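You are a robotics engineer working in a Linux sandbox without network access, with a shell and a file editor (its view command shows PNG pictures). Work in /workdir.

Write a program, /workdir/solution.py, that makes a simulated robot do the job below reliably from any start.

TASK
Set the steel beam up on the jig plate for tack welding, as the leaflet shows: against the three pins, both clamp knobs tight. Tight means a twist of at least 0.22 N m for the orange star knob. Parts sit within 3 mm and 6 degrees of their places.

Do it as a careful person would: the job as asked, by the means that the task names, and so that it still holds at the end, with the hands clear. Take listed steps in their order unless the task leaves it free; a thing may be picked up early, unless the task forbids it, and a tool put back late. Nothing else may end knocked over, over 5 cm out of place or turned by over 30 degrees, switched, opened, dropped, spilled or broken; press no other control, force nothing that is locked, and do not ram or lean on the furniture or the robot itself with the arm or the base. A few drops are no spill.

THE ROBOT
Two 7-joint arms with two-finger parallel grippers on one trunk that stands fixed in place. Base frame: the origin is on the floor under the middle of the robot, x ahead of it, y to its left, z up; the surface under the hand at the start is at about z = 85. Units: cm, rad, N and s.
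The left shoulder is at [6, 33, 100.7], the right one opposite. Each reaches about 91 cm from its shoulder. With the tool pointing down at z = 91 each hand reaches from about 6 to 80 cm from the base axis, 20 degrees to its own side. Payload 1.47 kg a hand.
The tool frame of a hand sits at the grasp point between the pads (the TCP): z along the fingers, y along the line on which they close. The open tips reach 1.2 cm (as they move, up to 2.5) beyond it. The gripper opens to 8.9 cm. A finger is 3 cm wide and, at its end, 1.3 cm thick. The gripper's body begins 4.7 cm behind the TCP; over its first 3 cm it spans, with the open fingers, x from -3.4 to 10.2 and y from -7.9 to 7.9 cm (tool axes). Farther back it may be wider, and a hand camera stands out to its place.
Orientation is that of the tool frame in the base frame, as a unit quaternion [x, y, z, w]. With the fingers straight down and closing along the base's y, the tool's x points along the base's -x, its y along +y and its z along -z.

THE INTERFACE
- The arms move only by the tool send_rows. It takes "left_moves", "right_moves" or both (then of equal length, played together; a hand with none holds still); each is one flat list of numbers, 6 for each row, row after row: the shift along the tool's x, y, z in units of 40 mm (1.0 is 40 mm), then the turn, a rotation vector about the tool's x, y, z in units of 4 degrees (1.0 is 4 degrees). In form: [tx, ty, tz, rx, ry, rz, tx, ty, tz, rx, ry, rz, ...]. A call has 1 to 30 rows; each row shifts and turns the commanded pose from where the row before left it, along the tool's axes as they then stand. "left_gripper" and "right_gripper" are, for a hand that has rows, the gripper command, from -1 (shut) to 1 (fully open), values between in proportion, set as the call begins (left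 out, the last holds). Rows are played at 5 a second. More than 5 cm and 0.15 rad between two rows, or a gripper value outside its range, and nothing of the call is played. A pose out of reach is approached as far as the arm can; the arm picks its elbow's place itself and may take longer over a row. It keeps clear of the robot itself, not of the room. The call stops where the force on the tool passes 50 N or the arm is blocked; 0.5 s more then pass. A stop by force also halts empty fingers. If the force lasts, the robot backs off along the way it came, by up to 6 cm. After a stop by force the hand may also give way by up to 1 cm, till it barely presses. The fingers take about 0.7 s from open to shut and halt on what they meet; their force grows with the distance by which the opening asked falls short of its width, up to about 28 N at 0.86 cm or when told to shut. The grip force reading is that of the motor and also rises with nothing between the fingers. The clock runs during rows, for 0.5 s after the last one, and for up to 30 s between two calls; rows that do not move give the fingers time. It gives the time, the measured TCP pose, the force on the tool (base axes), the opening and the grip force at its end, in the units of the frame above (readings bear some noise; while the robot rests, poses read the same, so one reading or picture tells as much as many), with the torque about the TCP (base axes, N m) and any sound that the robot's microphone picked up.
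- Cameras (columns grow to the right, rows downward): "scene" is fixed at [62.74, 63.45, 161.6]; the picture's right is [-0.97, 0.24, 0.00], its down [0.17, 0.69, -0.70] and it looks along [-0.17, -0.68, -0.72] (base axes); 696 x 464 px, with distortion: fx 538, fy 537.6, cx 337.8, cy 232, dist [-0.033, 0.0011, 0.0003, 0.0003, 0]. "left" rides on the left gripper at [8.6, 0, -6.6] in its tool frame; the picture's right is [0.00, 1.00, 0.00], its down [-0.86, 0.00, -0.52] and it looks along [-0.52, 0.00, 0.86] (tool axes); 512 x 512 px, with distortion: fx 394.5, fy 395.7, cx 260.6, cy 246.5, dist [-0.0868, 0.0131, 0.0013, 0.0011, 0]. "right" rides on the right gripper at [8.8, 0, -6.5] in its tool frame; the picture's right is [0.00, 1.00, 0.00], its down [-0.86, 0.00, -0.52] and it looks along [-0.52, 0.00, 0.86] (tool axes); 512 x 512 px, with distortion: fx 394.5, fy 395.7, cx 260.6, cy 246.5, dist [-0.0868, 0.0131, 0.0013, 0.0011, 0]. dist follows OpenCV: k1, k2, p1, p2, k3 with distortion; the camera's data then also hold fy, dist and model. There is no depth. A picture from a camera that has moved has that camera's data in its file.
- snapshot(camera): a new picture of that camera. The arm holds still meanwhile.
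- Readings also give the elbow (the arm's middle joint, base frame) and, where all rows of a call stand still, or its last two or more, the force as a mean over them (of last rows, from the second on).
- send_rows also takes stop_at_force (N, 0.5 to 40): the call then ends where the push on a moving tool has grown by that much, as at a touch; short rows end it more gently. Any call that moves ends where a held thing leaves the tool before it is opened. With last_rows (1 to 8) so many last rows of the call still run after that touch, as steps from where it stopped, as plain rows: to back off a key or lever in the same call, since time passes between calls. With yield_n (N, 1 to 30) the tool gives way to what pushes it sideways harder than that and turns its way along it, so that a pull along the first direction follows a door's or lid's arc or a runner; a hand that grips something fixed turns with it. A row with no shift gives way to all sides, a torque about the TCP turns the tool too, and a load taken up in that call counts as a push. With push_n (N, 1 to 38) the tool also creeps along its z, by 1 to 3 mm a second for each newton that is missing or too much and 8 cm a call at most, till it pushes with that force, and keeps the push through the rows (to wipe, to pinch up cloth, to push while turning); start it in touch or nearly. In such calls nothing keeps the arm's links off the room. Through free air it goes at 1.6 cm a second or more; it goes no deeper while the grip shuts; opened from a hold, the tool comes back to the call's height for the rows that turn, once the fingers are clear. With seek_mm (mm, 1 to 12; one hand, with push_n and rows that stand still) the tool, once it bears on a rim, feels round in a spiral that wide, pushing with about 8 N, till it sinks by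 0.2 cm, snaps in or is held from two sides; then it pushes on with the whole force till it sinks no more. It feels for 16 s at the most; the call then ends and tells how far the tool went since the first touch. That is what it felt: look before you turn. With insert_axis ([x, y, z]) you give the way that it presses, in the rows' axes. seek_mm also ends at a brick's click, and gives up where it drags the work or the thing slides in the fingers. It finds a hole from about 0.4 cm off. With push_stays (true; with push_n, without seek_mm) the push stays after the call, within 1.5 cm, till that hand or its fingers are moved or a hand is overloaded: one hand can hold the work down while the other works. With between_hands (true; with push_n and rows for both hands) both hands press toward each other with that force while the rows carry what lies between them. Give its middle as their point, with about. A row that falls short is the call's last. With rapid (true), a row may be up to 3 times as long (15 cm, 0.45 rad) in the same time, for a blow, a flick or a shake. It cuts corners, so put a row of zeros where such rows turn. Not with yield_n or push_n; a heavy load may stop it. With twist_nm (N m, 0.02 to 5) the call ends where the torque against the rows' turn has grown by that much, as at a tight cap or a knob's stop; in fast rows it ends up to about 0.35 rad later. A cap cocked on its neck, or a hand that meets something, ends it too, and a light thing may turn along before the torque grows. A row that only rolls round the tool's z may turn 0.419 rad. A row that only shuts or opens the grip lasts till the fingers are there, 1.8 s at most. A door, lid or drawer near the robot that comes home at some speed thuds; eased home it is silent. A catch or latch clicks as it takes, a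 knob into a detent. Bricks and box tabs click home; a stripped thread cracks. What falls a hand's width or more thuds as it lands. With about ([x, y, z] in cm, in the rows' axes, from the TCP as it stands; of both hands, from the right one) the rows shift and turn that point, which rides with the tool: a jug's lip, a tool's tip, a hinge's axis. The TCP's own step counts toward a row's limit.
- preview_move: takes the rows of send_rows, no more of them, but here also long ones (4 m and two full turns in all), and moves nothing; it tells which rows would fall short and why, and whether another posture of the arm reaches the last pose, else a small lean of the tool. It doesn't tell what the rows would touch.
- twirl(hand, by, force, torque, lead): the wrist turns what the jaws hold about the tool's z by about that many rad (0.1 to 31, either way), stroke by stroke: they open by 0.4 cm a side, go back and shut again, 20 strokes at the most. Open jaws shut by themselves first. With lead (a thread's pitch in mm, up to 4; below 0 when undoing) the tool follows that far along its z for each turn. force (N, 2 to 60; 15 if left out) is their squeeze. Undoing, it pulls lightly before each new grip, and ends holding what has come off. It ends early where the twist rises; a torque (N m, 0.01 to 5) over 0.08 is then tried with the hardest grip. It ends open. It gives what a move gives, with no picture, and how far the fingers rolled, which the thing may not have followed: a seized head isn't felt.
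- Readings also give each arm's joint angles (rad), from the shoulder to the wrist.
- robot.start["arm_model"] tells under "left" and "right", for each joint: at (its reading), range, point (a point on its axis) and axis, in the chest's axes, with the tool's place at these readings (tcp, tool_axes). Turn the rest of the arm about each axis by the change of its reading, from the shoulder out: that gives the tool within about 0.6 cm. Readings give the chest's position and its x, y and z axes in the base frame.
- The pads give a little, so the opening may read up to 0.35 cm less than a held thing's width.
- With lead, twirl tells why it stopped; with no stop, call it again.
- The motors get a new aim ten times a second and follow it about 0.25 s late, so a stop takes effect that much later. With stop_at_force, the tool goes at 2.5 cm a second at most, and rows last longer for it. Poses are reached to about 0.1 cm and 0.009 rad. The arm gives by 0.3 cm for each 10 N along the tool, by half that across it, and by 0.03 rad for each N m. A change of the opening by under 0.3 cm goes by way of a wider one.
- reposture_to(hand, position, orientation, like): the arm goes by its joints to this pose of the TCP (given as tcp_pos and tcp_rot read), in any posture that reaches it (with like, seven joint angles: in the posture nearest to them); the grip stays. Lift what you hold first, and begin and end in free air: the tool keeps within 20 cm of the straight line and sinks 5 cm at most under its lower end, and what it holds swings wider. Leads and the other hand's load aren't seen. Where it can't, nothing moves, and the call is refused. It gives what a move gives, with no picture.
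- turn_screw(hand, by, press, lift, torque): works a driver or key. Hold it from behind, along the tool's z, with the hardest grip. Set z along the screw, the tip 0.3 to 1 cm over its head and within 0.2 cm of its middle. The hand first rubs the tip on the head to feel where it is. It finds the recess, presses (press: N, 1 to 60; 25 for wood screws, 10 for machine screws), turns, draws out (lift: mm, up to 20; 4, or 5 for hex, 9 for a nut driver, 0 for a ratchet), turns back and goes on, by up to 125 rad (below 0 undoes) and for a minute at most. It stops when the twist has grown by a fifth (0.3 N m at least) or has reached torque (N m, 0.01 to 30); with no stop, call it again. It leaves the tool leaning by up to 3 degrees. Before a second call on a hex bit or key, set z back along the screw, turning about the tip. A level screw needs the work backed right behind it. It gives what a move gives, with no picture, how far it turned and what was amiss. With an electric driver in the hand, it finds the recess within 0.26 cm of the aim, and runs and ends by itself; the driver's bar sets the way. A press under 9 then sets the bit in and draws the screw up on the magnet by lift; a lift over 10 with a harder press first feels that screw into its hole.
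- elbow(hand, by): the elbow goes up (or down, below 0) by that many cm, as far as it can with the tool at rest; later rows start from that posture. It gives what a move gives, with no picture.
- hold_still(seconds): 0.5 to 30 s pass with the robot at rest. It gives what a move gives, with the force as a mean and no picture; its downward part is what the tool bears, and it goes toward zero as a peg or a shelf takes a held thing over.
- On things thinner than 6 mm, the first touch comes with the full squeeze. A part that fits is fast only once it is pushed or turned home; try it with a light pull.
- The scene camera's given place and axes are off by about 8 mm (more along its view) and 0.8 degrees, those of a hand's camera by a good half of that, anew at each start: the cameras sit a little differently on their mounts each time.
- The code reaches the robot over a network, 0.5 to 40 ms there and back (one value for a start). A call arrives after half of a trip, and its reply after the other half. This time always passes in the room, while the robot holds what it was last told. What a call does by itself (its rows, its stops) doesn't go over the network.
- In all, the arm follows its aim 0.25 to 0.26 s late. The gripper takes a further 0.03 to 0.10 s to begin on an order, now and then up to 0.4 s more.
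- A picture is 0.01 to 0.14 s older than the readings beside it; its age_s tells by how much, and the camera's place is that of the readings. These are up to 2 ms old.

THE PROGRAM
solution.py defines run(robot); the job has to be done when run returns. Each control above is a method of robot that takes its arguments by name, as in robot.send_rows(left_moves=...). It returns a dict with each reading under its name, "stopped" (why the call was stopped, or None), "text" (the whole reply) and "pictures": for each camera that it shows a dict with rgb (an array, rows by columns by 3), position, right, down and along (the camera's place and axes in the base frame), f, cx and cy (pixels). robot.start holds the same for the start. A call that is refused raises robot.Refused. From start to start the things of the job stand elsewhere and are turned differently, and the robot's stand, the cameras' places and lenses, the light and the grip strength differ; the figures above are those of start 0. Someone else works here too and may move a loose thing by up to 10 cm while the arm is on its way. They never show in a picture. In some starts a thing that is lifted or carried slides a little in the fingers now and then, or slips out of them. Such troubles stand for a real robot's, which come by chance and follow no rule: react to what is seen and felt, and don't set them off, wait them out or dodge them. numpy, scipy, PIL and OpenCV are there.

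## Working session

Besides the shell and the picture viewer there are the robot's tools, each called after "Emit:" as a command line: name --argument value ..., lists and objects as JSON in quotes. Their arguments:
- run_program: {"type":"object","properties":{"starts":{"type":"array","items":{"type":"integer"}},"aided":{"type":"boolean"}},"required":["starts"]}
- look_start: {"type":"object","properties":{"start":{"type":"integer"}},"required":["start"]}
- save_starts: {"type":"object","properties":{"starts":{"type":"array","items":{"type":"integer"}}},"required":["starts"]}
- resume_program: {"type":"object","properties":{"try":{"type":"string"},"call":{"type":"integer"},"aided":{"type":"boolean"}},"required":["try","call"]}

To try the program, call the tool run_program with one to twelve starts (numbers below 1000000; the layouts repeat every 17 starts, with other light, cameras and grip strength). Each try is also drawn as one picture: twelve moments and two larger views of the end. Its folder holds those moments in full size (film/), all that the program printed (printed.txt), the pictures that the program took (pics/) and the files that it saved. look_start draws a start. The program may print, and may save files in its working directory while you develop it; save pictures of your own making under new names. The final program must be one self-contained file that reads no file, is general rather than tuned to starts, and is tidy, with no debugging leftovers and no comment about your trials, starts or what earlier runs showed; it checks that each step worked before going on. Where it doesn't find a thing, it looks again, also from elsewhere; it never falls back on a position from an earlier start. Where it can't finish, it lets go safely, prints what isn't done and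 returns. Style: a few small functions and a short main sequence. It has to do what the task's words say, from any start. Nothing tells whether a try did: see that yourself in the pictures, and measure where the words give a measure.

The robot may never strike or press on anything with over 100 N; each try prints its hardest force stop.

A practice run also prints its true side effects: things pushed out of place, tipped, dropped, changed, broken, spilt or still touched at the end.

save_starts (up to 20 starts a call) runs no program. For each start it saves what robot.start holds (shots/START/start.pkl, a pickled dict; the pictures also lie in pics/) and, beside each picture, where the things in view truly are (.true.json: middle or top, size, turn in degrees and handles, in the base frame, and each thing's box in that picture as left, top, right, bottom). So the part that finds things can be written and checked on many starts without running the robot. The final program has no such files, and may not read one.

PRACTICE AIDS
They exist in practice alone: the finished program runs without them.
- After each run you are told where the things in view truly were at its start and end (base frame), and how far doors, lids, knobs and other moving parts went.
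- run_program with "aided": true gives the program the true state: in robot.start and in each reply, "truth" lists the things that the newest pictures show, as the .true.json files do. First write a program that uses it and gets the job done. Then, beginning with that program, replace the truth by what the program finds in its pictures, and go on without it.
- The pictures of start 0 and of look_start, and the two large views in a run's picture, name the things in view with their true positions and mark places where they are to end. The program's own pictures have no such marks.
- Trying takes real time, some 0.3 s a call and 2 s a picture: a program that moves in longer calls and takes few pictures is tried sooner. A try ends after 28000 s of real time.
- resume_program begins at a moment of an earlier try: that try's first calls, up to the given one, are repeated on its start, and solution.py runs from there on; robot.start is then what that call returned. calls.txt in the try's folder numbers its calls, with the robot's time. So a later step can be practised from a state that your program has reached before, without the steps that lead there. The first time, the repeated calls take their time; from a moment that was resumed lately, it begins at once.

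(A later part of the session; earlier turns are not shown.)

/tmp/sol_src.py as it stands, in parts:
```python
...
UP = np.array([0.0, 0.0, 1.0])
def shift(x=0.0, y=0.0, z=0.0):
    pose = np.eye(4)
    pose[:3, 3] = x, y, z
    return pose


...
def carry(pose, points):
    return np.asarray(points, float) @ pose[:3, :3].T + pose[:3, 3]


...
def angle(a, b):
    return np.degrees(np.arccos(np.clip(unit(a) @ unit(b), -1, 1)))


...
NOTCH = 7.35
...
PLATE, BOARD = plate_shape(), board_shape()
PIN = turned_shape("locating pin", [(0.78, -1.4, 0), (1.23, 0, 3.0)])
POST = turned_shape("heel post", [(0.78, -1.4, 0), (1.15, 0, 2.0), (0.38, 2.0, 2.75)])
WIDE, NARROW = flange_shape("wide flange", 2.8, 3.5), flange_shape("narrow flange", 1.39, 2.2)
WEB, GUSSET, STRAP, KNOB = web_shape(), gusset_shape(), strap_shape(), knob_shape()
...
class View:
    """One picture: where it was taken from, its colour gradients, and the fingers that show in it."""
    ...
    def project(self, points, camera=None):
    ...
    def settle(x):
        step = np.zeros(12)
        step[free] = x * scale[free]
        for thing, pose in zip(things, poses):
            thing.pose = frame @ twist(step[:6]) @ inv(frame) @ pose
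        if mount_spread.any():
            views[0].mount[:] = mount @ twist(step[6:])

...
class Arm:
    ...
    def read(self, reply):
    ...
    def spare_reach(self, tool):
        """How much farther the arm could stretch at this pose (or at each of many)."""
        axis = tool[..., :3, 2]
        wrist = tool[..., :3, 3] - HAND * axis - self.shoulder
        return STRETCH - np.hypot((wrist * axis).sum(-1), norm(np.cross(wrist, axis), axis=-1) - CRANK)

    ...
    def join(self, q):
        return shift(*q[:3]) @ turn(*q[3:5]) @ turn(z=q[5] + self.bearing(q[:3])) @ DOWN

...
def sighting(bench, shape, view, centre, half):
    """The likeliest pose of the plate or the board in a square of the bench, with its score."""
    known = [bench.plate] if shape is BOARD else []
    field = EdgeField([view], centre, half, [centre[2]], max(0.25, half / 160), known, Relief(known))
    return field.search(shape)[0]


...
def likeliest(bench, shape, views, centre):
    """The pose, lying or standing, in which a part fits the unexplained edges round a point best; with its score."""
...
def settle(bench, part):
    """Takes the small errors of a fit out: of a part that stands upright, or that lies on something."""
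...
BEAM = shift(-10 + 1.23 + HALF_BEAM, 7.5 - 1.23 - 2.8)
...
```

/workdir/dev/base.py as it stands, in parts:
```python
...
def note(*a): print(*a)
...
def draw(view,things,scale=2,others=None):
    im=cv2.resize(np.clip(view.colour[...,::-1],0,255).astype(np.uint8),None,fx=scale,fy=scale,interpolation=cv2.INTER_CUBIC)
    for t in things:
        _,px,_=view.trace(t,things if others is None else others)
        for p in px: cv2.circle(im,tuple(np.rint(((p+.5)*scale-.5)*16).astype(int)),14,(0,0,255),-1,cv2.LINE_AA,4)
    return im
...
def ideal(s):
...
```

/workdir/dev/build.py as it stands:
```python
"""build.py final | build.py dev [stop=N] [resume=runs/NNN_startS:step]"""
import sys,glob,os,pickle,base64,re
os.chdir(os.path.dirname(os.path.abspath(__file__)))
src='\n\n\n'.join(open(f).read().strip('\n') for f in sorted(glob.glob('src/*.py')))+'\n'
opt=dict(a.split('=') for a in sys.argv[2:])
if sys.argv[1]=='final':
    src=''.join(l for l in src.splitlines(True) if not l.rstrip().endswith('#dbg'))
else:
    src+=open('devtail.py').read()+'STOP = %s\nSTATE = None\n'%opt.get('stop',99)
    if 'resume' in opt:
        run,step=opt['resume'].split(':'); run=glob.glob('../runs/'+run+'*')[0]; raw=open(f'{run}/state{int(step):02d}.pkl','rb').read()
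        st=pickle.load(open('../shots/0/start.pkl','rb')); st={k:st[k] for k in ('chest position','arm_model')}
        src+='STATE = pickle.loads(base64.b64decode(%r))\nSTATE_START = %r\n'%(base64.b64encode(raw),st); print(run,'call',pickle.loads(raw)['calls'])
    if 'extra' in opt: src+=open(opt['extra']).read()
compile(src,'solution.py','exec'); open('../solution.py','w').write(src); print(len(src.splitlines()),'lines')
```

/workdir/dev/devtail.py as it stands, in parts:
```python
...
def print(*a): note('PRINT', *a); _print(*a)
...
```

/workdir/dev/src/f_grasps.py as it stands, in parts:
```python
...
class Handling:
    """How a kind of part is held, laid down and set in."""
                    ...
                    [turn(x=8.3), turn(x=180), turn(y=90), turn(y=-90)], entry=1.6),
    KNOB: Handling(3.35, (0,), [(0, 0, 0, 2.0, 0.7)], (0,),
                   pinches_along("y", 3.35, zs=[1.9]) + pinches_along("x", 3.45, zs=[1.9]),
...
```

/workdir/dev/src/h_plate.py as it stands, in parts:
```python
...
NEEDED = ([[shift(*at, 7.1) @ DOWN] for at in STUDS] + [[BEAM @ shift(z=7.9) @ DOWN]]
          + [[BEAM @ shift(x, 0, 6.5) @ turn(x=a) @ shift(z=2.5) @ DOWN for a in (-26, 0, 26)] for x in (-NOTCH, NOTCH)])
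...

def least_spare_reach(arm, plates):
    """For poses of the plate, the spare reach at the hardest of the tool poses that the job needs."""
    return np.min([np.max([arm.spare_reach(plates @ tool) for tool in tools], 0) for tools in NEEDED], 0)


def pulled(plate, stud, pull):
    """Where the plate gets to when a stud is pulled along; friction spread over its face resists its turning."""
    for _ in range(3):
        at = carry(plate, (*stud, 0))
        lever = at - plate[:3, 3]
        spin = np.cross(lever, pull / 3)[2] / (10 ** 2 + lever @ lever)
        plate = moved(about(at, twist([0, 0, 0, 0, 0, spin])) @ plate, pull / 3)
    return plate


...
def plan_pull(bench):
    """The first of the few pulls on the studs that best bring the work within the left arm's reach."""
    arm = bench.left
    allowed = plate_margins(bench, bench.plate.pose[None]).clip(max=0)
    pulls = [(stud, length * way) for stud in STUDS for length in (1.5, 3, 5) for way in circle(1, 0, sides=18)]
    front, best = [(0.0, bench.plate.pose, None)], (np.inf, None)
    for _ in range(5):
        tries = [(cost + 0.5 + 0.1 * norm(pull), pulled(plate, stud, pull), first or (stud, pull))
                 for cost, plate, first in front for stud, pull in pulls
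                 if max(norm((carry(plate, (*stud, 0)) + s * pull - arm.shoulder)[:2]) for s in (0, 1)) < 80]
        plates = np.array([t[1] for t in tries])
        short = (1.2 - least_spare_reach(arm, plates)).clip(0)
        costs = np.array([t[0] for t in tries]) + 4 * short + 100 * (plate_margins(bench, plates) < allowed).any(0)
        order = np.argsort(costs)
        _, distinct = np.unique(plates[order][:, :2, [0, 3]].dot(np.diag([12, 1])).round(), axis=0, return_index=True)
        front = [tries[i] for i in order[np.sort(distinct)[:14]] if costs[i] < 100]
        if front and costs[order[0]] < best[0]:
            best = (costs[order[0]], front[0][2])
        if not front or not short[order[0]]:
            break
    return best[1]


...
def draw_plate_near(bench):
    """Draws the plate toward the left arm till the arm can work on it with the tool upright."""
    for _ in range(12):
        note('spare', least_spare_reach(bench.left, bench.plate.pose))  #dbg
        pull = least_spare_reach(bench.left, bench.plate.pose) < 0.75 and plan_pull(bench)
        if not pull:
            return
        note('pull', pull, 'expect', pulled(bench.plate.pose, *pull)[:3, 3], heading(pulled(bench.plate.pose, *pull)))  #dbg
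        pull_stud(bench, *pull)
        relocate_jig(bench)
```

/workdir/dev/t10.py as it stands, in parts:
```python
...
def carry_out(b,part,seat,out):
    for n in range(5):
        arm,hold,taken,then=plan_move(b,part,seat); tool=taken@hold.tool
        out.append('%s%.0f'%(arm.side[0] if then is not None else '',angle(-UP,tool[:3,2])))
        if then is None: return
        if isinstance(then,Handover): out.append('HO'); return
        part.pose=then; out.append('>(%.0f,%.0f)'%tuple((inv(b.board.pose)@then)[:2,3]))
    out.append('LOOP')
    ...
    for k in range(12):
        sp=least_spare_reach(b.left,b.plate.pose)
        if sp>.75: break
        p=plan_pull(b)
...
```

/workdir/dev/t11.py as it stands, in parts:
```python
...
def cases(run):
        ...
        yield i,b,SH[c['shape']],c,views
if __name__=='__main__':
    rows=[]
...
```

```bash
cd /workdir/dev; python - <<'EOF'
p='src/h_plate.py'; s=open(p).read()
a=s.index("def least_spare_reach"); b=s.index("def pulled")
s=s[:a]+'''def shortfall(arm, plates, wanted):
    """For poses of the plate, by how much the tool poses that the job needs lack some spare reach, in all."""
    return sum((wanted - np.max([arm.spare_reach(plates @ tool) for tool in tools], 0)).clip(0) for tools in NEEDED)


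'''+s[b:]
s=s.replace("front, best = [(0.0, bench.plate.pose, None)], (np.inf, None)","front, best = [(0.0, bench.plate.pose, None)], (4 * shortfall(arm, bench.plate.pose, 1.2), None)")
s=s.replace("short = (1.2 - least_spare_reach(arm, plates)).clip(0)","short = shortfall(arm, plates, 1.2)")
s=s.replace("note('spare', least_spare_reach(bench.left, bench.plate.pose))","note('short', shortfall(bench.left, bench.plate.pose, .75))")
s=s.replace("pull = least_spare_reach(bench.left, bench.plate.pose) < 0.75 and plan_pull(bench)","pull = shortfall(bench.left, bench.plate.pose, 0.75) and plan_pull(bench)")
open(p,'w').write(s)
p='src/f_grasps.py'; s=open(p).read()
s=s.replace("KNOB: Handling(3.35, (0,), [(0, 0, 0, 2.0, 0.7)], (0,),","KNOB: Handling(3.35, (0,), [(0, 0, 0, 2.0, 0.7)], (0, 4, -4, 7, -7),")
open(p,'w').write(s)
p='t10.py'; s=open(p).read()
s=s.replace("sp=least_spare_reach(b.left,b.plate.pose)\n        if sp>.75: break","sp=shortfall(b.left,b.plate.pose,.75)\n        if not sp: break")
open(p,'w').write(s)
EOF
cat > t16.py <<'EOF'
from base import *
for s in range(17):
    b=ideal(s); P,Bd=b.plate.pose,b.board.pose; t0=time.time(); out=[]
    for shape,level,true in ((PLATE,86.9,P),(BOARD,87,Bd)):
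        r=sorted(((*sighting(b,shape,View(p),np.array([60,5,level]),56),k) for k,p in b.robot.start['pictures'].items()),key=lambda f:-f[0])
        out.append(' '.join('%s %.2f/%.0f'%(k[0],sc,norm((pose-true)[:2,3])) for sc,pose,k in r))
    print(s,' | '.join(out),'%.0fs'%(time.time()-t0),flush=True)
EOF
export OMP_NUM_THREADS=1; (python t10.py 5 4 8 2 6 9 > /tmp/a.txt 2>&1 &  python t16.py > /tmp/b.txt 2>&1; wait); cat /tmp/a.txt /tmp/b.txt
```

```text
5 5:3.0 -5:5.0 -5:1.5 spare 1.8 [-27.52 -15.38] -91 19s | pi:0 pi:0 pi:7 fl:r0>(-7,-13)0 we:9 gu:26 gu:26 po:14 po:0 st:r7>(-1,-7)1 st:0 kn:7 kn:0 fl:0 46s
4 -5:5.0 5:5.0 5:1.5 spare 0.0 [-30.96  -9.21] -2 5s | pi:14 pi:7 pi:7 fl:r0>(-7,-13)0 we:9 gu:26 gu:26 po:0 po:0 st:0 st:7 kn:0 kn:0 fl:0 33s
8 5:5.0 5:5.0 -5:1.5 spare 0.0 [-32.14  -9.38] -17 3s | pi:14 pi:0 pi:14 fl:r0>(-7,-13)0 we:0 gu:20 gu:14 po:0 po:0 st:0 st:0 kn:0 kn:0 fl:0 27s
2 -5:5.0 5:5.0 spare 0.0 [-30.25  -7.79] 2 1s | pi:14 pi:0 pi:14 fl:r0HO we:0 gu:14 gu:7 po:0 po:0 st:0 st:0 kn:0 kn:0 fl:0 25s
6 5:5.0 5:1.5 spare 0.0 [-33.52  -7.63] -151 1s | pi:0 pi:0 pi:0 fl:r0>(-8,-12)0 we:0 gu:14 gu:14 po:14 po:14 st:r7>(-4,-9)1 st:0 kn:0 kn:0 fl:0 35s
9 5:3.0 -5:3.0 spare 0.0 [-32.97  -5.69] -148 1s | pi:0 pi:0 pi:0 fl:r0>(-8,-12)0 we:0 gu:7 gu:7 po:7 po:14 st:r7>(-6,7)1 st:r7>(-9,6)1 kn:0 kn:0 fl:0 52s
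0 l 0.48/0 s 0.46/3 r 0.12/26 | s 0.36/3 r 0.29/1 l 0.25/31 5s
1 s 0.47/2 l 0.42/1 r 0.16/28 | s 0.47/2 r 0.40/0 l 0.28/6 5s
2 s 0.50/2 l 0.41/1 r 0.18/1 | s 0.46/2 r 0.42/0 l 0.25/32 5s
3 s 0.49/1 l 0.45/1 r 0.14/27 | s 0.47/1 l 0.29/6 r 0.28/0 6s
4 s 0.48/1 l 0.44/1 r 0.16/25 | s 0.43/1 r 0.39/0 l 0.22/7 6s
5 s 0.48/1 l 0.45/0 r 0.16/29 | s 0.40/2 r 0.32/1 l 0.25/0 6s
6 s 0.48/0 l 0.47/0 r 0.27/1 | r 0.49/0 s 0.47/1 l 0.21/31 5s
7 s 0.46/2 l 0.42/1 r 0.17/26 | r 0.40/1 s 0.39/2 l 0.24/31 5s
8 s 0.48/1 l 0.48/1 r 0.17/1 | s 0.47/2 r 0.42/0 l 0.31/1 5s
9 l 0.43/1 s 0.39/2 r 0.21/3 | r 0.45/0 s 0.42/4 l 0.23/31 5s
10 s 0.46/1 l 0.46/1 r 0.15/26 | s 0.47/2 r 0.36/1 l 0.32/1 5s
11 l 0.48/0 s 0.48/1 r 0.14/28 | s 0.41/1 r 0.27/0 l 0.24/6 6s
12 s 0.44/1 l 0.35/0 r 0.14/28 | r 0.41/0 s 0.38/3 l 0.25/0 7s
13 s 0.48/1 l 0.46/1 r 0.13/40 | s 0.47/1 l 0.30/6 r 0.24/1 7s
14 l 0.47/1 s 0.46/2 r 0.15/27 | r 0.44/1 s 0.36/2 l 0.29/1 7s
15 s 0.47/1 l 0.43/1 r 0.14/26 | s 0.43/1 r 0.32/1 l 0.29/31 7s
16 l 0.47/0 s 0.35/1 r 0.14/25 | s 0.39/1 r 0.31/0 l 0.20/30 6s
```

```bash
cd /workdir/dev; cat > t12.py <<'EOF'
from t11 import *
import base; base.note=lambda *a:0
if __name__=='__main__':
  for run in sys.argv[1:]:
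    row=[]
    for i,b,sh,c,views in cases(run):
        t0=time.time()
        s,th=likeliest(b,sh,views,np.r_[c['held'][:2,3],86])
        tr=[x for x in (c['truth2'] or []) + (c['truth'] or []) if sh.name in x['name'] and all(norm(p.centre-x['centre'])>1 for p in b.parts if p.shape is sh)]
        if th is None: print(run,i,sh.name,'none',[(x['centre'],x['tilt']) for x in tr][:2]); continue
        d=min([norm(th.centre-x['centre']) for x in tr]+[99]); t1=time.time(); plan=''
        if d<.6:
            b.parts.append(th); settle(b,th); seat=b.plate.pose@{PIN:shift(-5,7.5),POST:shift(5,-7.5),WIDE:BEAM,WEB:BEAM@shift(z=.6),GUSSET:BEAM@shift(NOTCH,0,.6),STRAP:shift(5,-2.5,2),KNOB:shift(5,-2.5,3),NARROW:BEAM@shift(z=5.1)}[sh]
            import t10; o=[]; keep=th.pose
            try: t10.carry_out(b,th,seat,o)
            except Trouble as e: o.append('FAIL')
            plan=' '.join(o); th.pose=keep
        print(run,i,sh.name,'score %.2f err %.2f tilt %.0f'%(s,d,angle(th.pose[:3,2],UP)),carry(inv(b.board.pose),th.centre),[x['tilt'] for x in tr][:2],'t %.0f %.0f'%(t1-t0,time.time()-t1),plan,flush=True)
        v=views[1]; p=v.project(th.centre).astype(int).clip(90,422)*2
        im=draw(v,[th],2,b.things)[p[1]-180:p[1]+180,p[0]-180:p[0]+180]; im=cv2.resize(im,(220,220),interpolation=cv2.INTER_AREA); cv2.putText(im,'%d %.2f'%(i,s),(3,14),0,.5,(0,255,0),1); row.append(im)
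    row+=[row[0]*0]*(9-len(row)); cv2.imwrite('/workdir/pics/r_%s.png'%run.strip('/'),np.hstack(row))
EOF
export OMP_NUM_THREADS=1; nohup python t12.py 014_start1/ 014_start3 > /tmp/a.txt 2>&1 &
cd /workdir/dev; nohup python t12.py 014_start12 014_start16 > /tmp/b.txt 2>&1 &
cd /workdir/dev; python build.py dev stop=11
```

```text
1751 lines
```

Emit:
run_program --starts '[0,2,7,12]'

```text
start 0: the program ran to its end; ended at 1392 s after 315 calls; force stops 3, the hardest at 70 N; side effects: none; picture: runs/015_start0/film.png
truly, at the start (base frame, cm): jig plate middle [67.2, 10.6, 87.8], turned -135.0 degrees; black locating pin middle [45.3, 5.0, 87.8], turned -135.0 degrees; black locating pin middle [41.3, 1.0, 87.8], turned -135.0 degrees; black locating pin middle [37.3, -3.0, 87.8], turned -135.0 degrees; wide flange middle [55.9, -15.5, 88.2], turned -135.0 degrees; notched web middle [51.1, -10.7, 88.2], turned -135.0 degrees; blued gusset middle [46.0, -24.7, 87.6], turned -45.0 degrees; blued gusset middle [42.4, -28.3, 87.6], turned -45.0 degrees; narrow flange middle [47.6, -7.3, 88.2], turned -135.0 degrees; silver heel post middle [49.1, 1.1, 87.7], turned -135.0 degrees; gold clamp strap middle [37.9, -16.6, 88.2], turned -135.0 degrees; silver heel post middle [67.4, -8.2, 87.1], turned 63.0 degrees; gold clamp strap middle [34.3, -20.2, 88.2], turned -135.0 degrees; orange star knob middle [38.5, -9.4, 88.3], turned -109.0 degrees; orange star knob middle [27.6, -13.1, 88.3], turned -135.0 degrees; jig parts board middle [44.2, -12.4, 86.7], turned -135.0 degrees
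truly, at the end (base frame, cm): jig plate middle [67.2, 10.6, 87.8], turned -135.0 degrees; black locating pin middle [45.3, 5.0, 87.8], turned -135.0 degrees; black locating pin middle [41.3, 1.0, 87.8], turned -135.0 degrees; black locating pin middle [37.3, -3.0, 87.8], turned -135.0 degrees; wide flange middle [55.9, -15.5, 88.2], turned -135.0 degrees; notched web middle [51.1, -10.7, 88.2], turned -135.0 degrees; blued gusset middle [46.0, -24.7, 87.6], turned -45.0 degrees; blued gusset middle [42.4, -28.3, 87.6], turned -45.0 degrees; narrow flange middle [47.6, -7.3, 88.2], turned -135.0 degrees; silver heel post middle [49.1, 1.1, 87.7], turned -135.0 degrees; gold clamp strap middle [37.9, -16.6, 88.2], turned -135.0 degrees; silver heel post middle [67.4, -8.2, 87.1], turned 63.0 degrees; gold clamp strap middle [34.3, -20.2, 88.2], turned -135.0 degrees; orange star knob middle [38.5, -9.4, 88.3], turned -109.0 degrees; orange star knob middle [27.6, -13.1, 88.3], turned -135.0 degrees
truly, parts that move: teaching monitor turns from -8 (shut) to 3 (open) degrees: 0 at the start, 0 to 3 on the way, 3 at the end
Looking again: the left hand did not get where it was going.
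Looking again: the left hand did not get where it was going.
Looking again: the left hand did not get where it was going.
Stopped: the things for the job were not all found. Not set in: locating pin, locating pin, locating pin, wide flange, web, gusset, gusset, heel post, heel post, clamp strap, clamp strap, star knob, star knob, narrow flange
end t 1392.40 calls 315 real 2534.56 cpu 919.46

start 2: the program ran to its end; ended at 640 s after 212 calls; force stops 0; side effects: none; picture: runs/015_start2/film.png
truly, at the start (base frame, cm): jig plate middle [77.8, 21.2, 87.8], turned -135.0 degrees; black locating pin middle [55.9, 15.6, 87.8], turned -135.0 degrees; black locating pin middle [51.9, 11.6, 87.8], turned -135.0 degrees; black locating pin middle [47.9, 7.6, 87.8], turned -135.0 degrees; wide flange middle [66.5, -4.9, 88.2], turned -135.0 degrees; notched web middle [61.7, -0.1, 88.2], turned -135.0 degrees; blued gusset middle [56.6, -14.1, 87.6], turned -45.0 degrees; blued gusset middle [53.0, -17.7, 87.6], turned -45.0 degrees; narrow flange middle [58.2, 3.3, 88.2], turned -135.0 degrees; silver heel post middle [59.7, 11.7, 87.7], turned -135.0 degrees; gold clamp strap middle [48.5, -6.0, 88.2], turned -135.0 degrees; silver heel post middle [55.8, 7.7, 87.7], turned -135.0 degrees; gold clamp strap middle [44.9, -9.6, 88.2], turned -135.0 degrees; orange star knob middle [44.5, 4.1, 88.3], turned -135.0 degrees; orange star knob middle [38.2, -2.5, 88.3], turned -135.0 degrees; jig parts board middle [54.8, -1.8, 86.7], turned -135.0 degrees
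truly, at the end (base frame, cm): jig plate middle [71.6, 25.3, 87.8], turned -134.0 degrees; black locating pin middle [80.4, 23.6, 87.7], turned -60.0 degrees; black locating pin middle [73.5, 16.4, 87.7], turned -121.0 degrees; black locating pin middle [80.3, 30.7, 87.7], turned -118.0 degrees; wide flange middle [73.9, 22.7, 87.2], turned 46.0 degrees; notched web middle [61.7, -0.1, 88.2], turned -135.0 degrees; blued gusset middle [56.6, -14.1, 87.6], turned -45.0 degrees; blued gusset middle [53.0, -17.7, 87.6], turned -45.0 degrees; narrow flange middle [58.2, 3.3, 88.2], turned -135.0 degrees; silver heel post middle [59.7, 11.7, 87.7], turned -135.0 degrees; gold clamp strap middle [48.5, -6.0, 88.2], turned -135.0 degrees; silver heel post middle [55.8, 7.7, 87.7], turned -135.0 degrees; gold clamp strap middle [44.9, -9.6, 88.2], turned -135.0 degrees; orange star knob middle [44.5, 4.1, 88.3], turned -135.0 degrees; orange star knob middle [38.2, -2.5, 88.3], turned -135.0 degrees
truly, parts that move: teaching monitor turns from -8 (shut) to 3 (open) degrees: 0 at the start, 0 to 0 on the way, 0 at the end
Trying again: there is no way to get hold of the web.
Stopped: the left hand did not get where it was going. Not set in: web, gusset, gusset, heel post, heel post, clamp strap, clamp strap, star knob, star knob, narrow flange
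end t 640.40 calls 212 real 1109.49 cpu 280.00

start 7: the program ran to its end; ended at 126 s after 51 calls; force stops 0; side effects: none; picture: runs/015_start7/film.png
truly, at the start (base frame, cm): jig plate middle [72.3, 33.9, 87.8], turned 39.0 degrees; black locating pin middle [52.3, 26.2, 87.8], turned -135.0 degrees; black locating pin middle [48.4, 22.2, 87.8], turned -135.0 degrees; black locating pin middle [44.4, 18.2, 87.8], turned -135.0 degrees; wide flange middle [62.9, 5.7, 88.2], turned -135.0 degrees; notched web middle [58.1, 10.5, 88.2], turned -135.0 degrees; blued gusset middle [53.0, -3.5, 87.6], turned -45.0 degrees; blued gusset middle [49.5, -7.1, 87.6], turned -45.0 degrees; narrow flange middle [54.7, 13.9, 88.2], turned -135.0 degrees; silver heel post middle [56.2, 22.3, 87.7], turned -135.0 degrees; gold clamp strap middle [44.9, 4.6, 88.2], turned -135.0 degrees; silver heel post middle [52.3, 18.3, 87.7], turned -135.0 degrees; gold clamp strap middle [39.4, 0.6, 87.8], turned 41.0 degrees; orange star knob middle [39.5, 12.9, 88.3], turned -135.0 degrees; orange star knob middle [34.6, 8.1, 88.3], turned -135.0 degrees; jig parts board middle [51.3, 8.8, 86.7], turned -135.0 degrees
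truly, at the end (base frame, cm): jig plate middle [72.3, 33.9, 87.8], turned 39.0 degrees; black locating pin middle [52.3, 26.2, 87.8], turned -135.0 degrees; black locating pin middle [48.4, 22.2, 87.8], turned -135.0 degrees; black locating pin middle [44.4, 18.2, 87.8], turned -135.0 degrees; wide flange middle [62.9, 5.7, 88.2], turned -135.0 degrees; notched web middle [58.1, 10.5, 88.2], turned -135.0 degrees; blued gusset middle [53.0, -3.5, 87.6], turned -45.0 degrees; blued gusset middle [49.5, -7.1, 87.6], turned -45.0 degrees; narrow flange middle [54.7, 13.9, 88.2], turned -135.0 degrees; silver heel post middle [56.2, 22.3, 87.7], turned -135.0 degrees; gold clamp strap middle [44.9, 4.6, 88.2], turned -135.0 degrees; silver heel post middle [52.3, 18.3, 87.7], turned -135.0 degrees; gold clamp strap middle [39.4, 0.6, 87.8], turned 41.0 degrees; orange star knob middle [39.5, 12.9, 88.3], turned -135.0 degrees; orange star knob middle [34.6, 8.1, 88.3], turned -135.0 degrees
Looking again: the left hand did not get where it was going.
Looking again: the left hand did not get where it was going.
Looking again: the left hand did not get where it was going.
Stopped: the things for the job were not all found. Not set in: locating pin, locating pin, locating pin, wide flange, web, gusset, gusset, heel post, heel post, clamp strap, clamp strap, star knob, star knob, narrow flange
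end t 125.70 calls 51 real 215.31 cpu 30.38

start 12: the program ran to its end; ended at 1279 s after 269 calls; force stops 2, the hardest at 55 N; side effects: none; picture: runs/015_start12/film.png
truly, at the start (base frame, cm): jig plate middle [66.7, 26.4, 87.8], turned -137.0 degrees; black locating pin middle [48.8, 15.6, 87.8], turned -135.0 degrees; black locating pin middle [44.8, 11.6, 87.8], turned -135.0 degrees; black locating pin middle [40.9, 7.6, 87.8], turned -135.0 degrees; wide flange middle [59.4, -4.9, 88.2], turned -135.0 degrees; notched web middle [54.6, -0.1, 88.2], turned -135.0 degrees; blued gusset middle [49.5, -14.1, 87.6], turned -45.0 degrees; blued gusset middle [46.0, -17.7, 87.6], turned -45.0 degrees; narrow flange middle [51.1, 3.3, 88.2], turned -135.0 degrees; silver heel post middle [52.7, 11.7, 87.7], turned -135.0 degrees; gold clamp strap middle [41.4, -6.0, 88.2], turned -135.0 degrees; silver heel post middle [80.0, 14.5, 87.1], turned 130.0 degrees; gold clamp strap middle [37.9, -9.6, 88.2], turned -135.0 degrees; orange star knob middle [35.9, 2.3, 88.3], turned -135.0 degrees; orange star knob middle [30.3, -3.7, 88.3], turned -136.0 degrees; jig parts board middle [47.7, -1.8, 86.7], turned -135.0 degrees
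truly, at the end (base frame, cm): jig plate middle [66.7, 26.4, 87.8], turned -137.0 degrees; black locating pin middle [48.8, 15.6, 87.8], turned -135.0 degrees; black locating pin middle [44.8, 11.6, 87.8], turned -135.0 degrees; black locating pin middle [40.9, 7.6, 87.8], turned -135.0 degrees; wide flange middle [59.4, -4.9, 88.2], turned -135.0 degrees; notched web middle [54.6, -0.1, 88.2], turned -135.0 degrees; blued gusset middle [49.5, -14.1, 87.6], turned -45.0 degrees; blued gusset middle [46.0, -17.7, 87.6], turned -45.0 degrees; narrow flange middle [51.1, 3.3, 88.2], turned -135.0 degrees; silver heel post middle [52.7, 11.7, 87.7], turned -135.0 degrees; gold clamp strap middle [41.4, -6.0, 88.2], turned -135.0 degrees; silver heel post middle [80.0, 14.5, 87.1], turned 130.0 degrees; gold clamp strap middle [37.9, -9.6, 88.2], turned -135.0 degrees; orange star knob middle [35.9, 2.3, 88.3], turned -135.0 degrees; orange star knob middle [30.3, -3.7, 88.3], turned -136.0 degrees
truly, parts that move: teaching monitor turns from -8 (shut) to 3 (open) degrees: 0 at the start, 0 to 3 on the way, 3 at the end
Looking again: the left hand did not get where it was going.
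Looking again: the left hand did not get where it was going.
Looking again: the left hand did not get where it was going.
Stopped: the things for the job were not all found. Not set in: locating pin, locating pin, locating pin, wide flange, web, gusset, gusset, heel post, heel post, clamp strap, clamp strap, star knob, star knob, narrow flange
end t 1278.60 calls 269 real 2362.63 cpu 890.75
```

```bash
cd /workdir/dev; ./lg 015_start0 | head -48; echo; ./lg 015_start7 | head -30; cat /tmp/a.txt /tmp/b.txt | cut -c1-170
```

```text
find_big jig plate [66.81 10.29 87.21] -134.68 0.97
calibrate [67.18 10.63 86.9 ] -133.48 [-0.45  0.13  0.51] [-0.45  1.27 -1.58] (0.95 0.97 0.97)
feel 86.91 [ 0.8 -0.1  0.7] [ 63.55  14.17  89.35   0.25   0.05 275.22]
calibrate [67.18 10.62 86.91] -134.99 [-0.04  0.24  0.49] [-0.06 -0.31  0.62] (0.96 0.96 0.97 0.97)
find_big parts board [ 44.24 -12.32  87.01] 44.90 0.92
line -19.90 49.37 -19.60
line 17.60 70.21 17.00
found locating pin [-13.04 -11.52   0.  ] -0.00 0.70
found locating pin [ -7.43 -11.53   0.  ] -0.00 0.68
found locating pin [ -1.81 -11.54   0.  ] -0.00 0.71
found heel post [-13.01  -6.     0.  ] -0.00 0.72
found wide flange [-5.98 10.5   0.9 ] -0.10 0.76
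found web [-5.99  3.69 -1.  ] -0.03 0.61
found narrow flange [-5.98 -1.21  0.9 ] 0.03 0.81
found clamp strap [ 7.5 -0.5  1.4] 0.01 0.78
found clamp strap [12.48 -0.5   1.4 ] -0.09 0.72
found star knob [ 12.33 -11.25   0.  ] -0.28 0.73
likeliest heel post 0.37 [ 56.84 -21.09  87.21]
likeliest gusset 0.55 [52.14 -8.17 90.46]
examine gusset [51.96 -8.85 91.21] tilt 71.44 0.23
likeliest star knob 0.71 [38.49 -9.36 88.25]
examine star knob [38.56 -9.38 88.31] tilt 0.00 0.63
likeliest heel post 0.78 [67.42 -8.19 87.05]
examine heel post [67.43 -8.15 87.08] tilt 0.00 0.69
likeliest gusset 0.50 [ 60.03 -18.6   88.64]
examine gusset [ 60.17 -18.64  88.92] tilt 59.15 0.19
likeliest gusset 0.45 [ 59.93 -18.75  88.06]
likeliest gusset 0.41 [73.99 -5.44 87.01]
likeliest gusset 0.45 [49.88 -8.92 88.31]
likeliest gusset 0.66 [48.74  7.34 85.86]
examine gusset [48.66  7.19 86.57] tilt 69.63 0.23
likeliest gusset 0.54 [ 67.42 -11.54  88.28]
examine gusset [ 67.35 -11.49  88.47] tilt 31.72 0.19
likeliest gusset 0.46 [ 48.96 -10.72  87.82]
PRINT Looking again: the left hand did not get where it was going.
find_big jig plate [67.41 11.08 87.21] -134.63 0.97
calibrate [67.21 10.63 86.9 ] -134.71 [-0.18  0.13  0.51] [-0.44  0.23  0.29] (0.97 0.97 0.96)
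feel 86.90 [ 0.7  1.5 -0.5] [63.68 14.03 89.35  0.45  0.15 84.55]
calibrate [67.2  10.63 86.9 ] -135.12 [-0.09  0.1   0.51] [-0.53 -0.14  0.9 ] (0.97 0.97 0.96 0.97)
find_big parts board [ 44.12 -12.37  86.96] 44.92 0.84
line -20.00 53.64 -19.70
line 17.50 66.19 17.00
found locating pin [-13.02 -11.51   0.  ] -0.00 0.71
found locating pin [ -7.41 -11.52   0.  ] -0.00 0.74
found locating pin [ -1.8  -11.53   0.  ] -0.00 0.71
found heel post [-13.01  -6.01   0.  ] -0.00 0.71
found wide flange [-6.   10.48  0.9 ] 0.02 0.76
found web [-6.02  3.7  -1.  ] 0.03 0.64

find_big jig plate [72.49 33.28 87.7 ] 39.22 0.96
calibrate [72.33 33.86 86.9 ] 39.22 [0.17 0.03 0.96] [-0.08  0.4   0.12] (0.97 0.95 0.95)
feel 86.90 [-0.4 -0.2 -0.3] [ 63.35  33.02  89.34   0.01  -0.16 275.41]
calibrate [72.33 33.86 86.9 ] 39.49 [ 0.1  -0.02  0.97] [-0.27  0.66 -0.3 ] (0.96 0.95 0.94 0.97)
find_big parts board [51.27  8.86 87.02] 45.28 0.88
PRINT Looking again: the left hand did not get where it was going.
find_big jig plate [72.5  33.29 87.73] 39.19 0.97
calibrate [72.33 33.86 86.9 ] 39.45 [ 0.14 -0.02  0.97] [-0.21  0.6  -0.25] (0.97 0.95 0.95)
feel 86.90 [-0.3  0.6  0.7] [ 63.24  32.99  89.34   0.15   0.17 275.69]
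calibrate [72.33 33.86 86.9 ] 39.44 [ 0.14 -0.01  0.97] [-0.18  0.62 -0.23] (0.97 0.95 0.95 0.97)
find_big parts board [51.28  8.88 87.01] 45.20 0.89
PRINT Looking again: the left hand did not get where it was going.
find_big jig plate [72.49 33.3  87.72] 39.17 0.97
calibrate [72.32 33.85 86.9 ] 39.76 [0.07 0.   0.97] [-0.16  0.79 -0.75] (0.96 0.94 0.95)
feel 86.92 [-0.3 -1.1  0.6] [ 63.34  32.87  89.36   0.01  -0.16 275.64]
calibrate [72.32 33.85 86.92] 39.74 [ 0.07 -0.01  0.96] [-0.24  0.79 -0.71] (0.96 0.94 0.95 0.97)
find_big parts board [51.29  8.87 87.03] 45.49 0.90
PRINT Looking again: the left hand did not get where it was going.
PRINT Stopped: the things for the job were not all found. Not set in: locating pin, locating pin, locating pin, wide flange, web, gusset, gusset, heel post, heel post, clamp strap, clamp strap, star k
end t 125.70 calls 51 real 215.31 cpu 30.38
014_start1/ 0 locating pin score 0.63 err 0.15 tilt 89 [-17.57  -5.62  -0.76] [90, 90] t 13 605 l1 >(-2,-9) r40 >(0,-10) 0
014_start1/ 1 wide flange score 0.80 err 0.06 tilt 6 [-11.45   8.56   1.12] [5, 5] t 82 2 6
014_start1/ 2 web score 0.74 err 0.04 tilt 74 [-17.25   2.17   1.  ] [75, 75] t 75 10 FAIL
014_start1/ 3 gusset score 0.63 err 0.11 tilt 112 [-17.18  -2.68   0.99] [112, 112] t 61 51 l22 >(-7,5) r0 HO
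014_start1/ 4 heel post score 0.44 err 0.11 tilt 86 [-19.98  -4.06  -0.81] [90, 90] t 34 417 l4 >(-3,9) r30 >(-1,-7) 0
014_start1/ 5 clamp strap score 0.76 err 0.08 tilt 91 [-16.    -5.88   1.66] [91, 91] t 36 42 r4 >(8,4) r20 HO
014_start1/ 6 star knob score 0.59 err 0.05 tilt 54 [-3.72 -9.55  1.47] [52, 52] t 23 60 r21 >(1,-7) 0
014_start1/ 7 narrow flange score 0.84 err 0.07 tilt 14 [-20.77  -3.35   2.31] [14, 14] t 50 4 14
014_start1/ 8 locating pin score 0.39 err 14.33 tilt 16 [ -4.15 -11.14   0.74] [180, 90] t 27 0 
014_start3 0 locating pin score 0.87 err 0.04 tilt 0 [-33.71   2.99   2.1 ] [0, 0] t 28 2 20
014_start3 1 wide flange score 0.79 err 0.08 tilt 5 [-15.89   8.85   0.94] [5, 5] t 40 4 FAIL
014_start3 2 web score 0.75 err 0.04 tilt 100 [-24.92   3.02   0.65] [99, 99] t 56 4 FAIL
014_start3 3 gusset score 0.65 err 0.07 tilt 82 [-5.22  8.17  1.48] [82, 82] t 30 46 r21 >(-7,5) r0 HO
014_start3 4 heel post score 0.60 err 0.08 tilt 90 [-22.39  -6.19  -0.85] [89, 89] t 19 362 r30 >(-9,11) l30 >(-5,6) 0
014_start3 5 clamp strap score 0.86 err 0.07 tilt 2 [-6.23 -0.74  1.34] [0, 0] t 27 0 2
014_start3 6 star knob score 0.41 err 33.57 tilt 56 [-20.92  16.28   1.31] [101, 101] t 11 0 
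014_start3 7 locating pin score 0.40 err 21.20 tilt 94 [ 1.85 -1.17  1.43] [90, 0] t 10 0 
014_start12 0 locating pin score 0.68 err 0.24 tilt 92 [-18.18  -5.23  -0.94] [90, 90] t 13 615 l38 >(-2,-9) r40 >(11,-12) 7
014_start12 1 wide flange score 0.84 err 0.07 tilt 15 [-15.12   6.97   0.64] [15, 15] t 77 2 15
014_start12 2 web score 0.74 err 0.08 tilt 90 [-26.33   1.16   0.23] [91, 91] t 70 8 FAIL
014_start12 3 gusset score 0.69 err 0.08 tilt 89 [3.51 6.35 0.22] [90, 90] t 59 22 r3 HO
014_start12 4 heel post score 0.77 err 0.06 tilt 31 [-17.23  -9.73   0.18] [32, 32] t 39 6 8
014_start12 5 clamp strap score 0.87 err 0.10 tilt 14 [-0.18 -3.35  1.12] [14, 14] t 59 3 14
014_start12 6 star knob score 0.81 err 0.05 tilt 8 [-20.04  -9.79   0.18] [7, 0] t 53 49 l8 >(-6,7) 0
014_start12 7 narrow flange score 0.88 err 0.13 tilt 4 [-31.02  -3.02   0.45] [4, 4] t 19 3 4
014_start12 8 locating pin score 0.78 err 0.06 tilt 0 [-21.21  -2.99   2.68] [0, 85] t 38 2 7
014_start16 0 locating pin score 0.60 err 0.12 tilt 89 [-25.03   9.38   1.14] [90, 90] t 11 395 l5 >(-2,-9) r40 >(-2,-7) 14
014_start16 1 web score 0.47 err 14.61 tilt 44 [-9.44 15.11  1.39] [3, 3] t 68 0 
014_start16 2 heel post score 0.37 err 97.00 tilt 142 [-9.58 10.17  1.3 ] [90, 90] t 34 0 
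014_start16 3 clamp strap score 0.85 err 0.08 tilt 0 [-9.82 -3.07  1.3 ] [0, 0] t 29 0 20
014_start16 4 star knob score 0.76 err 0.03 tilt 0 [-6.22 -8.23  1.3 ] [0, 0] t 32 2 0
014_start16 5 narrow flange score 0.79 err 0.10 tilt 1 [-28.06   2.7    0.25] [0, 0] t 24 1 1
014_start16 6 locating pin score 0.58 err 0.17 tilt 91 [-24.96   9.5    0.94] [90, 90] t 11 436 l5 >(-5,-1) r40 >(-2,-9) 14
```

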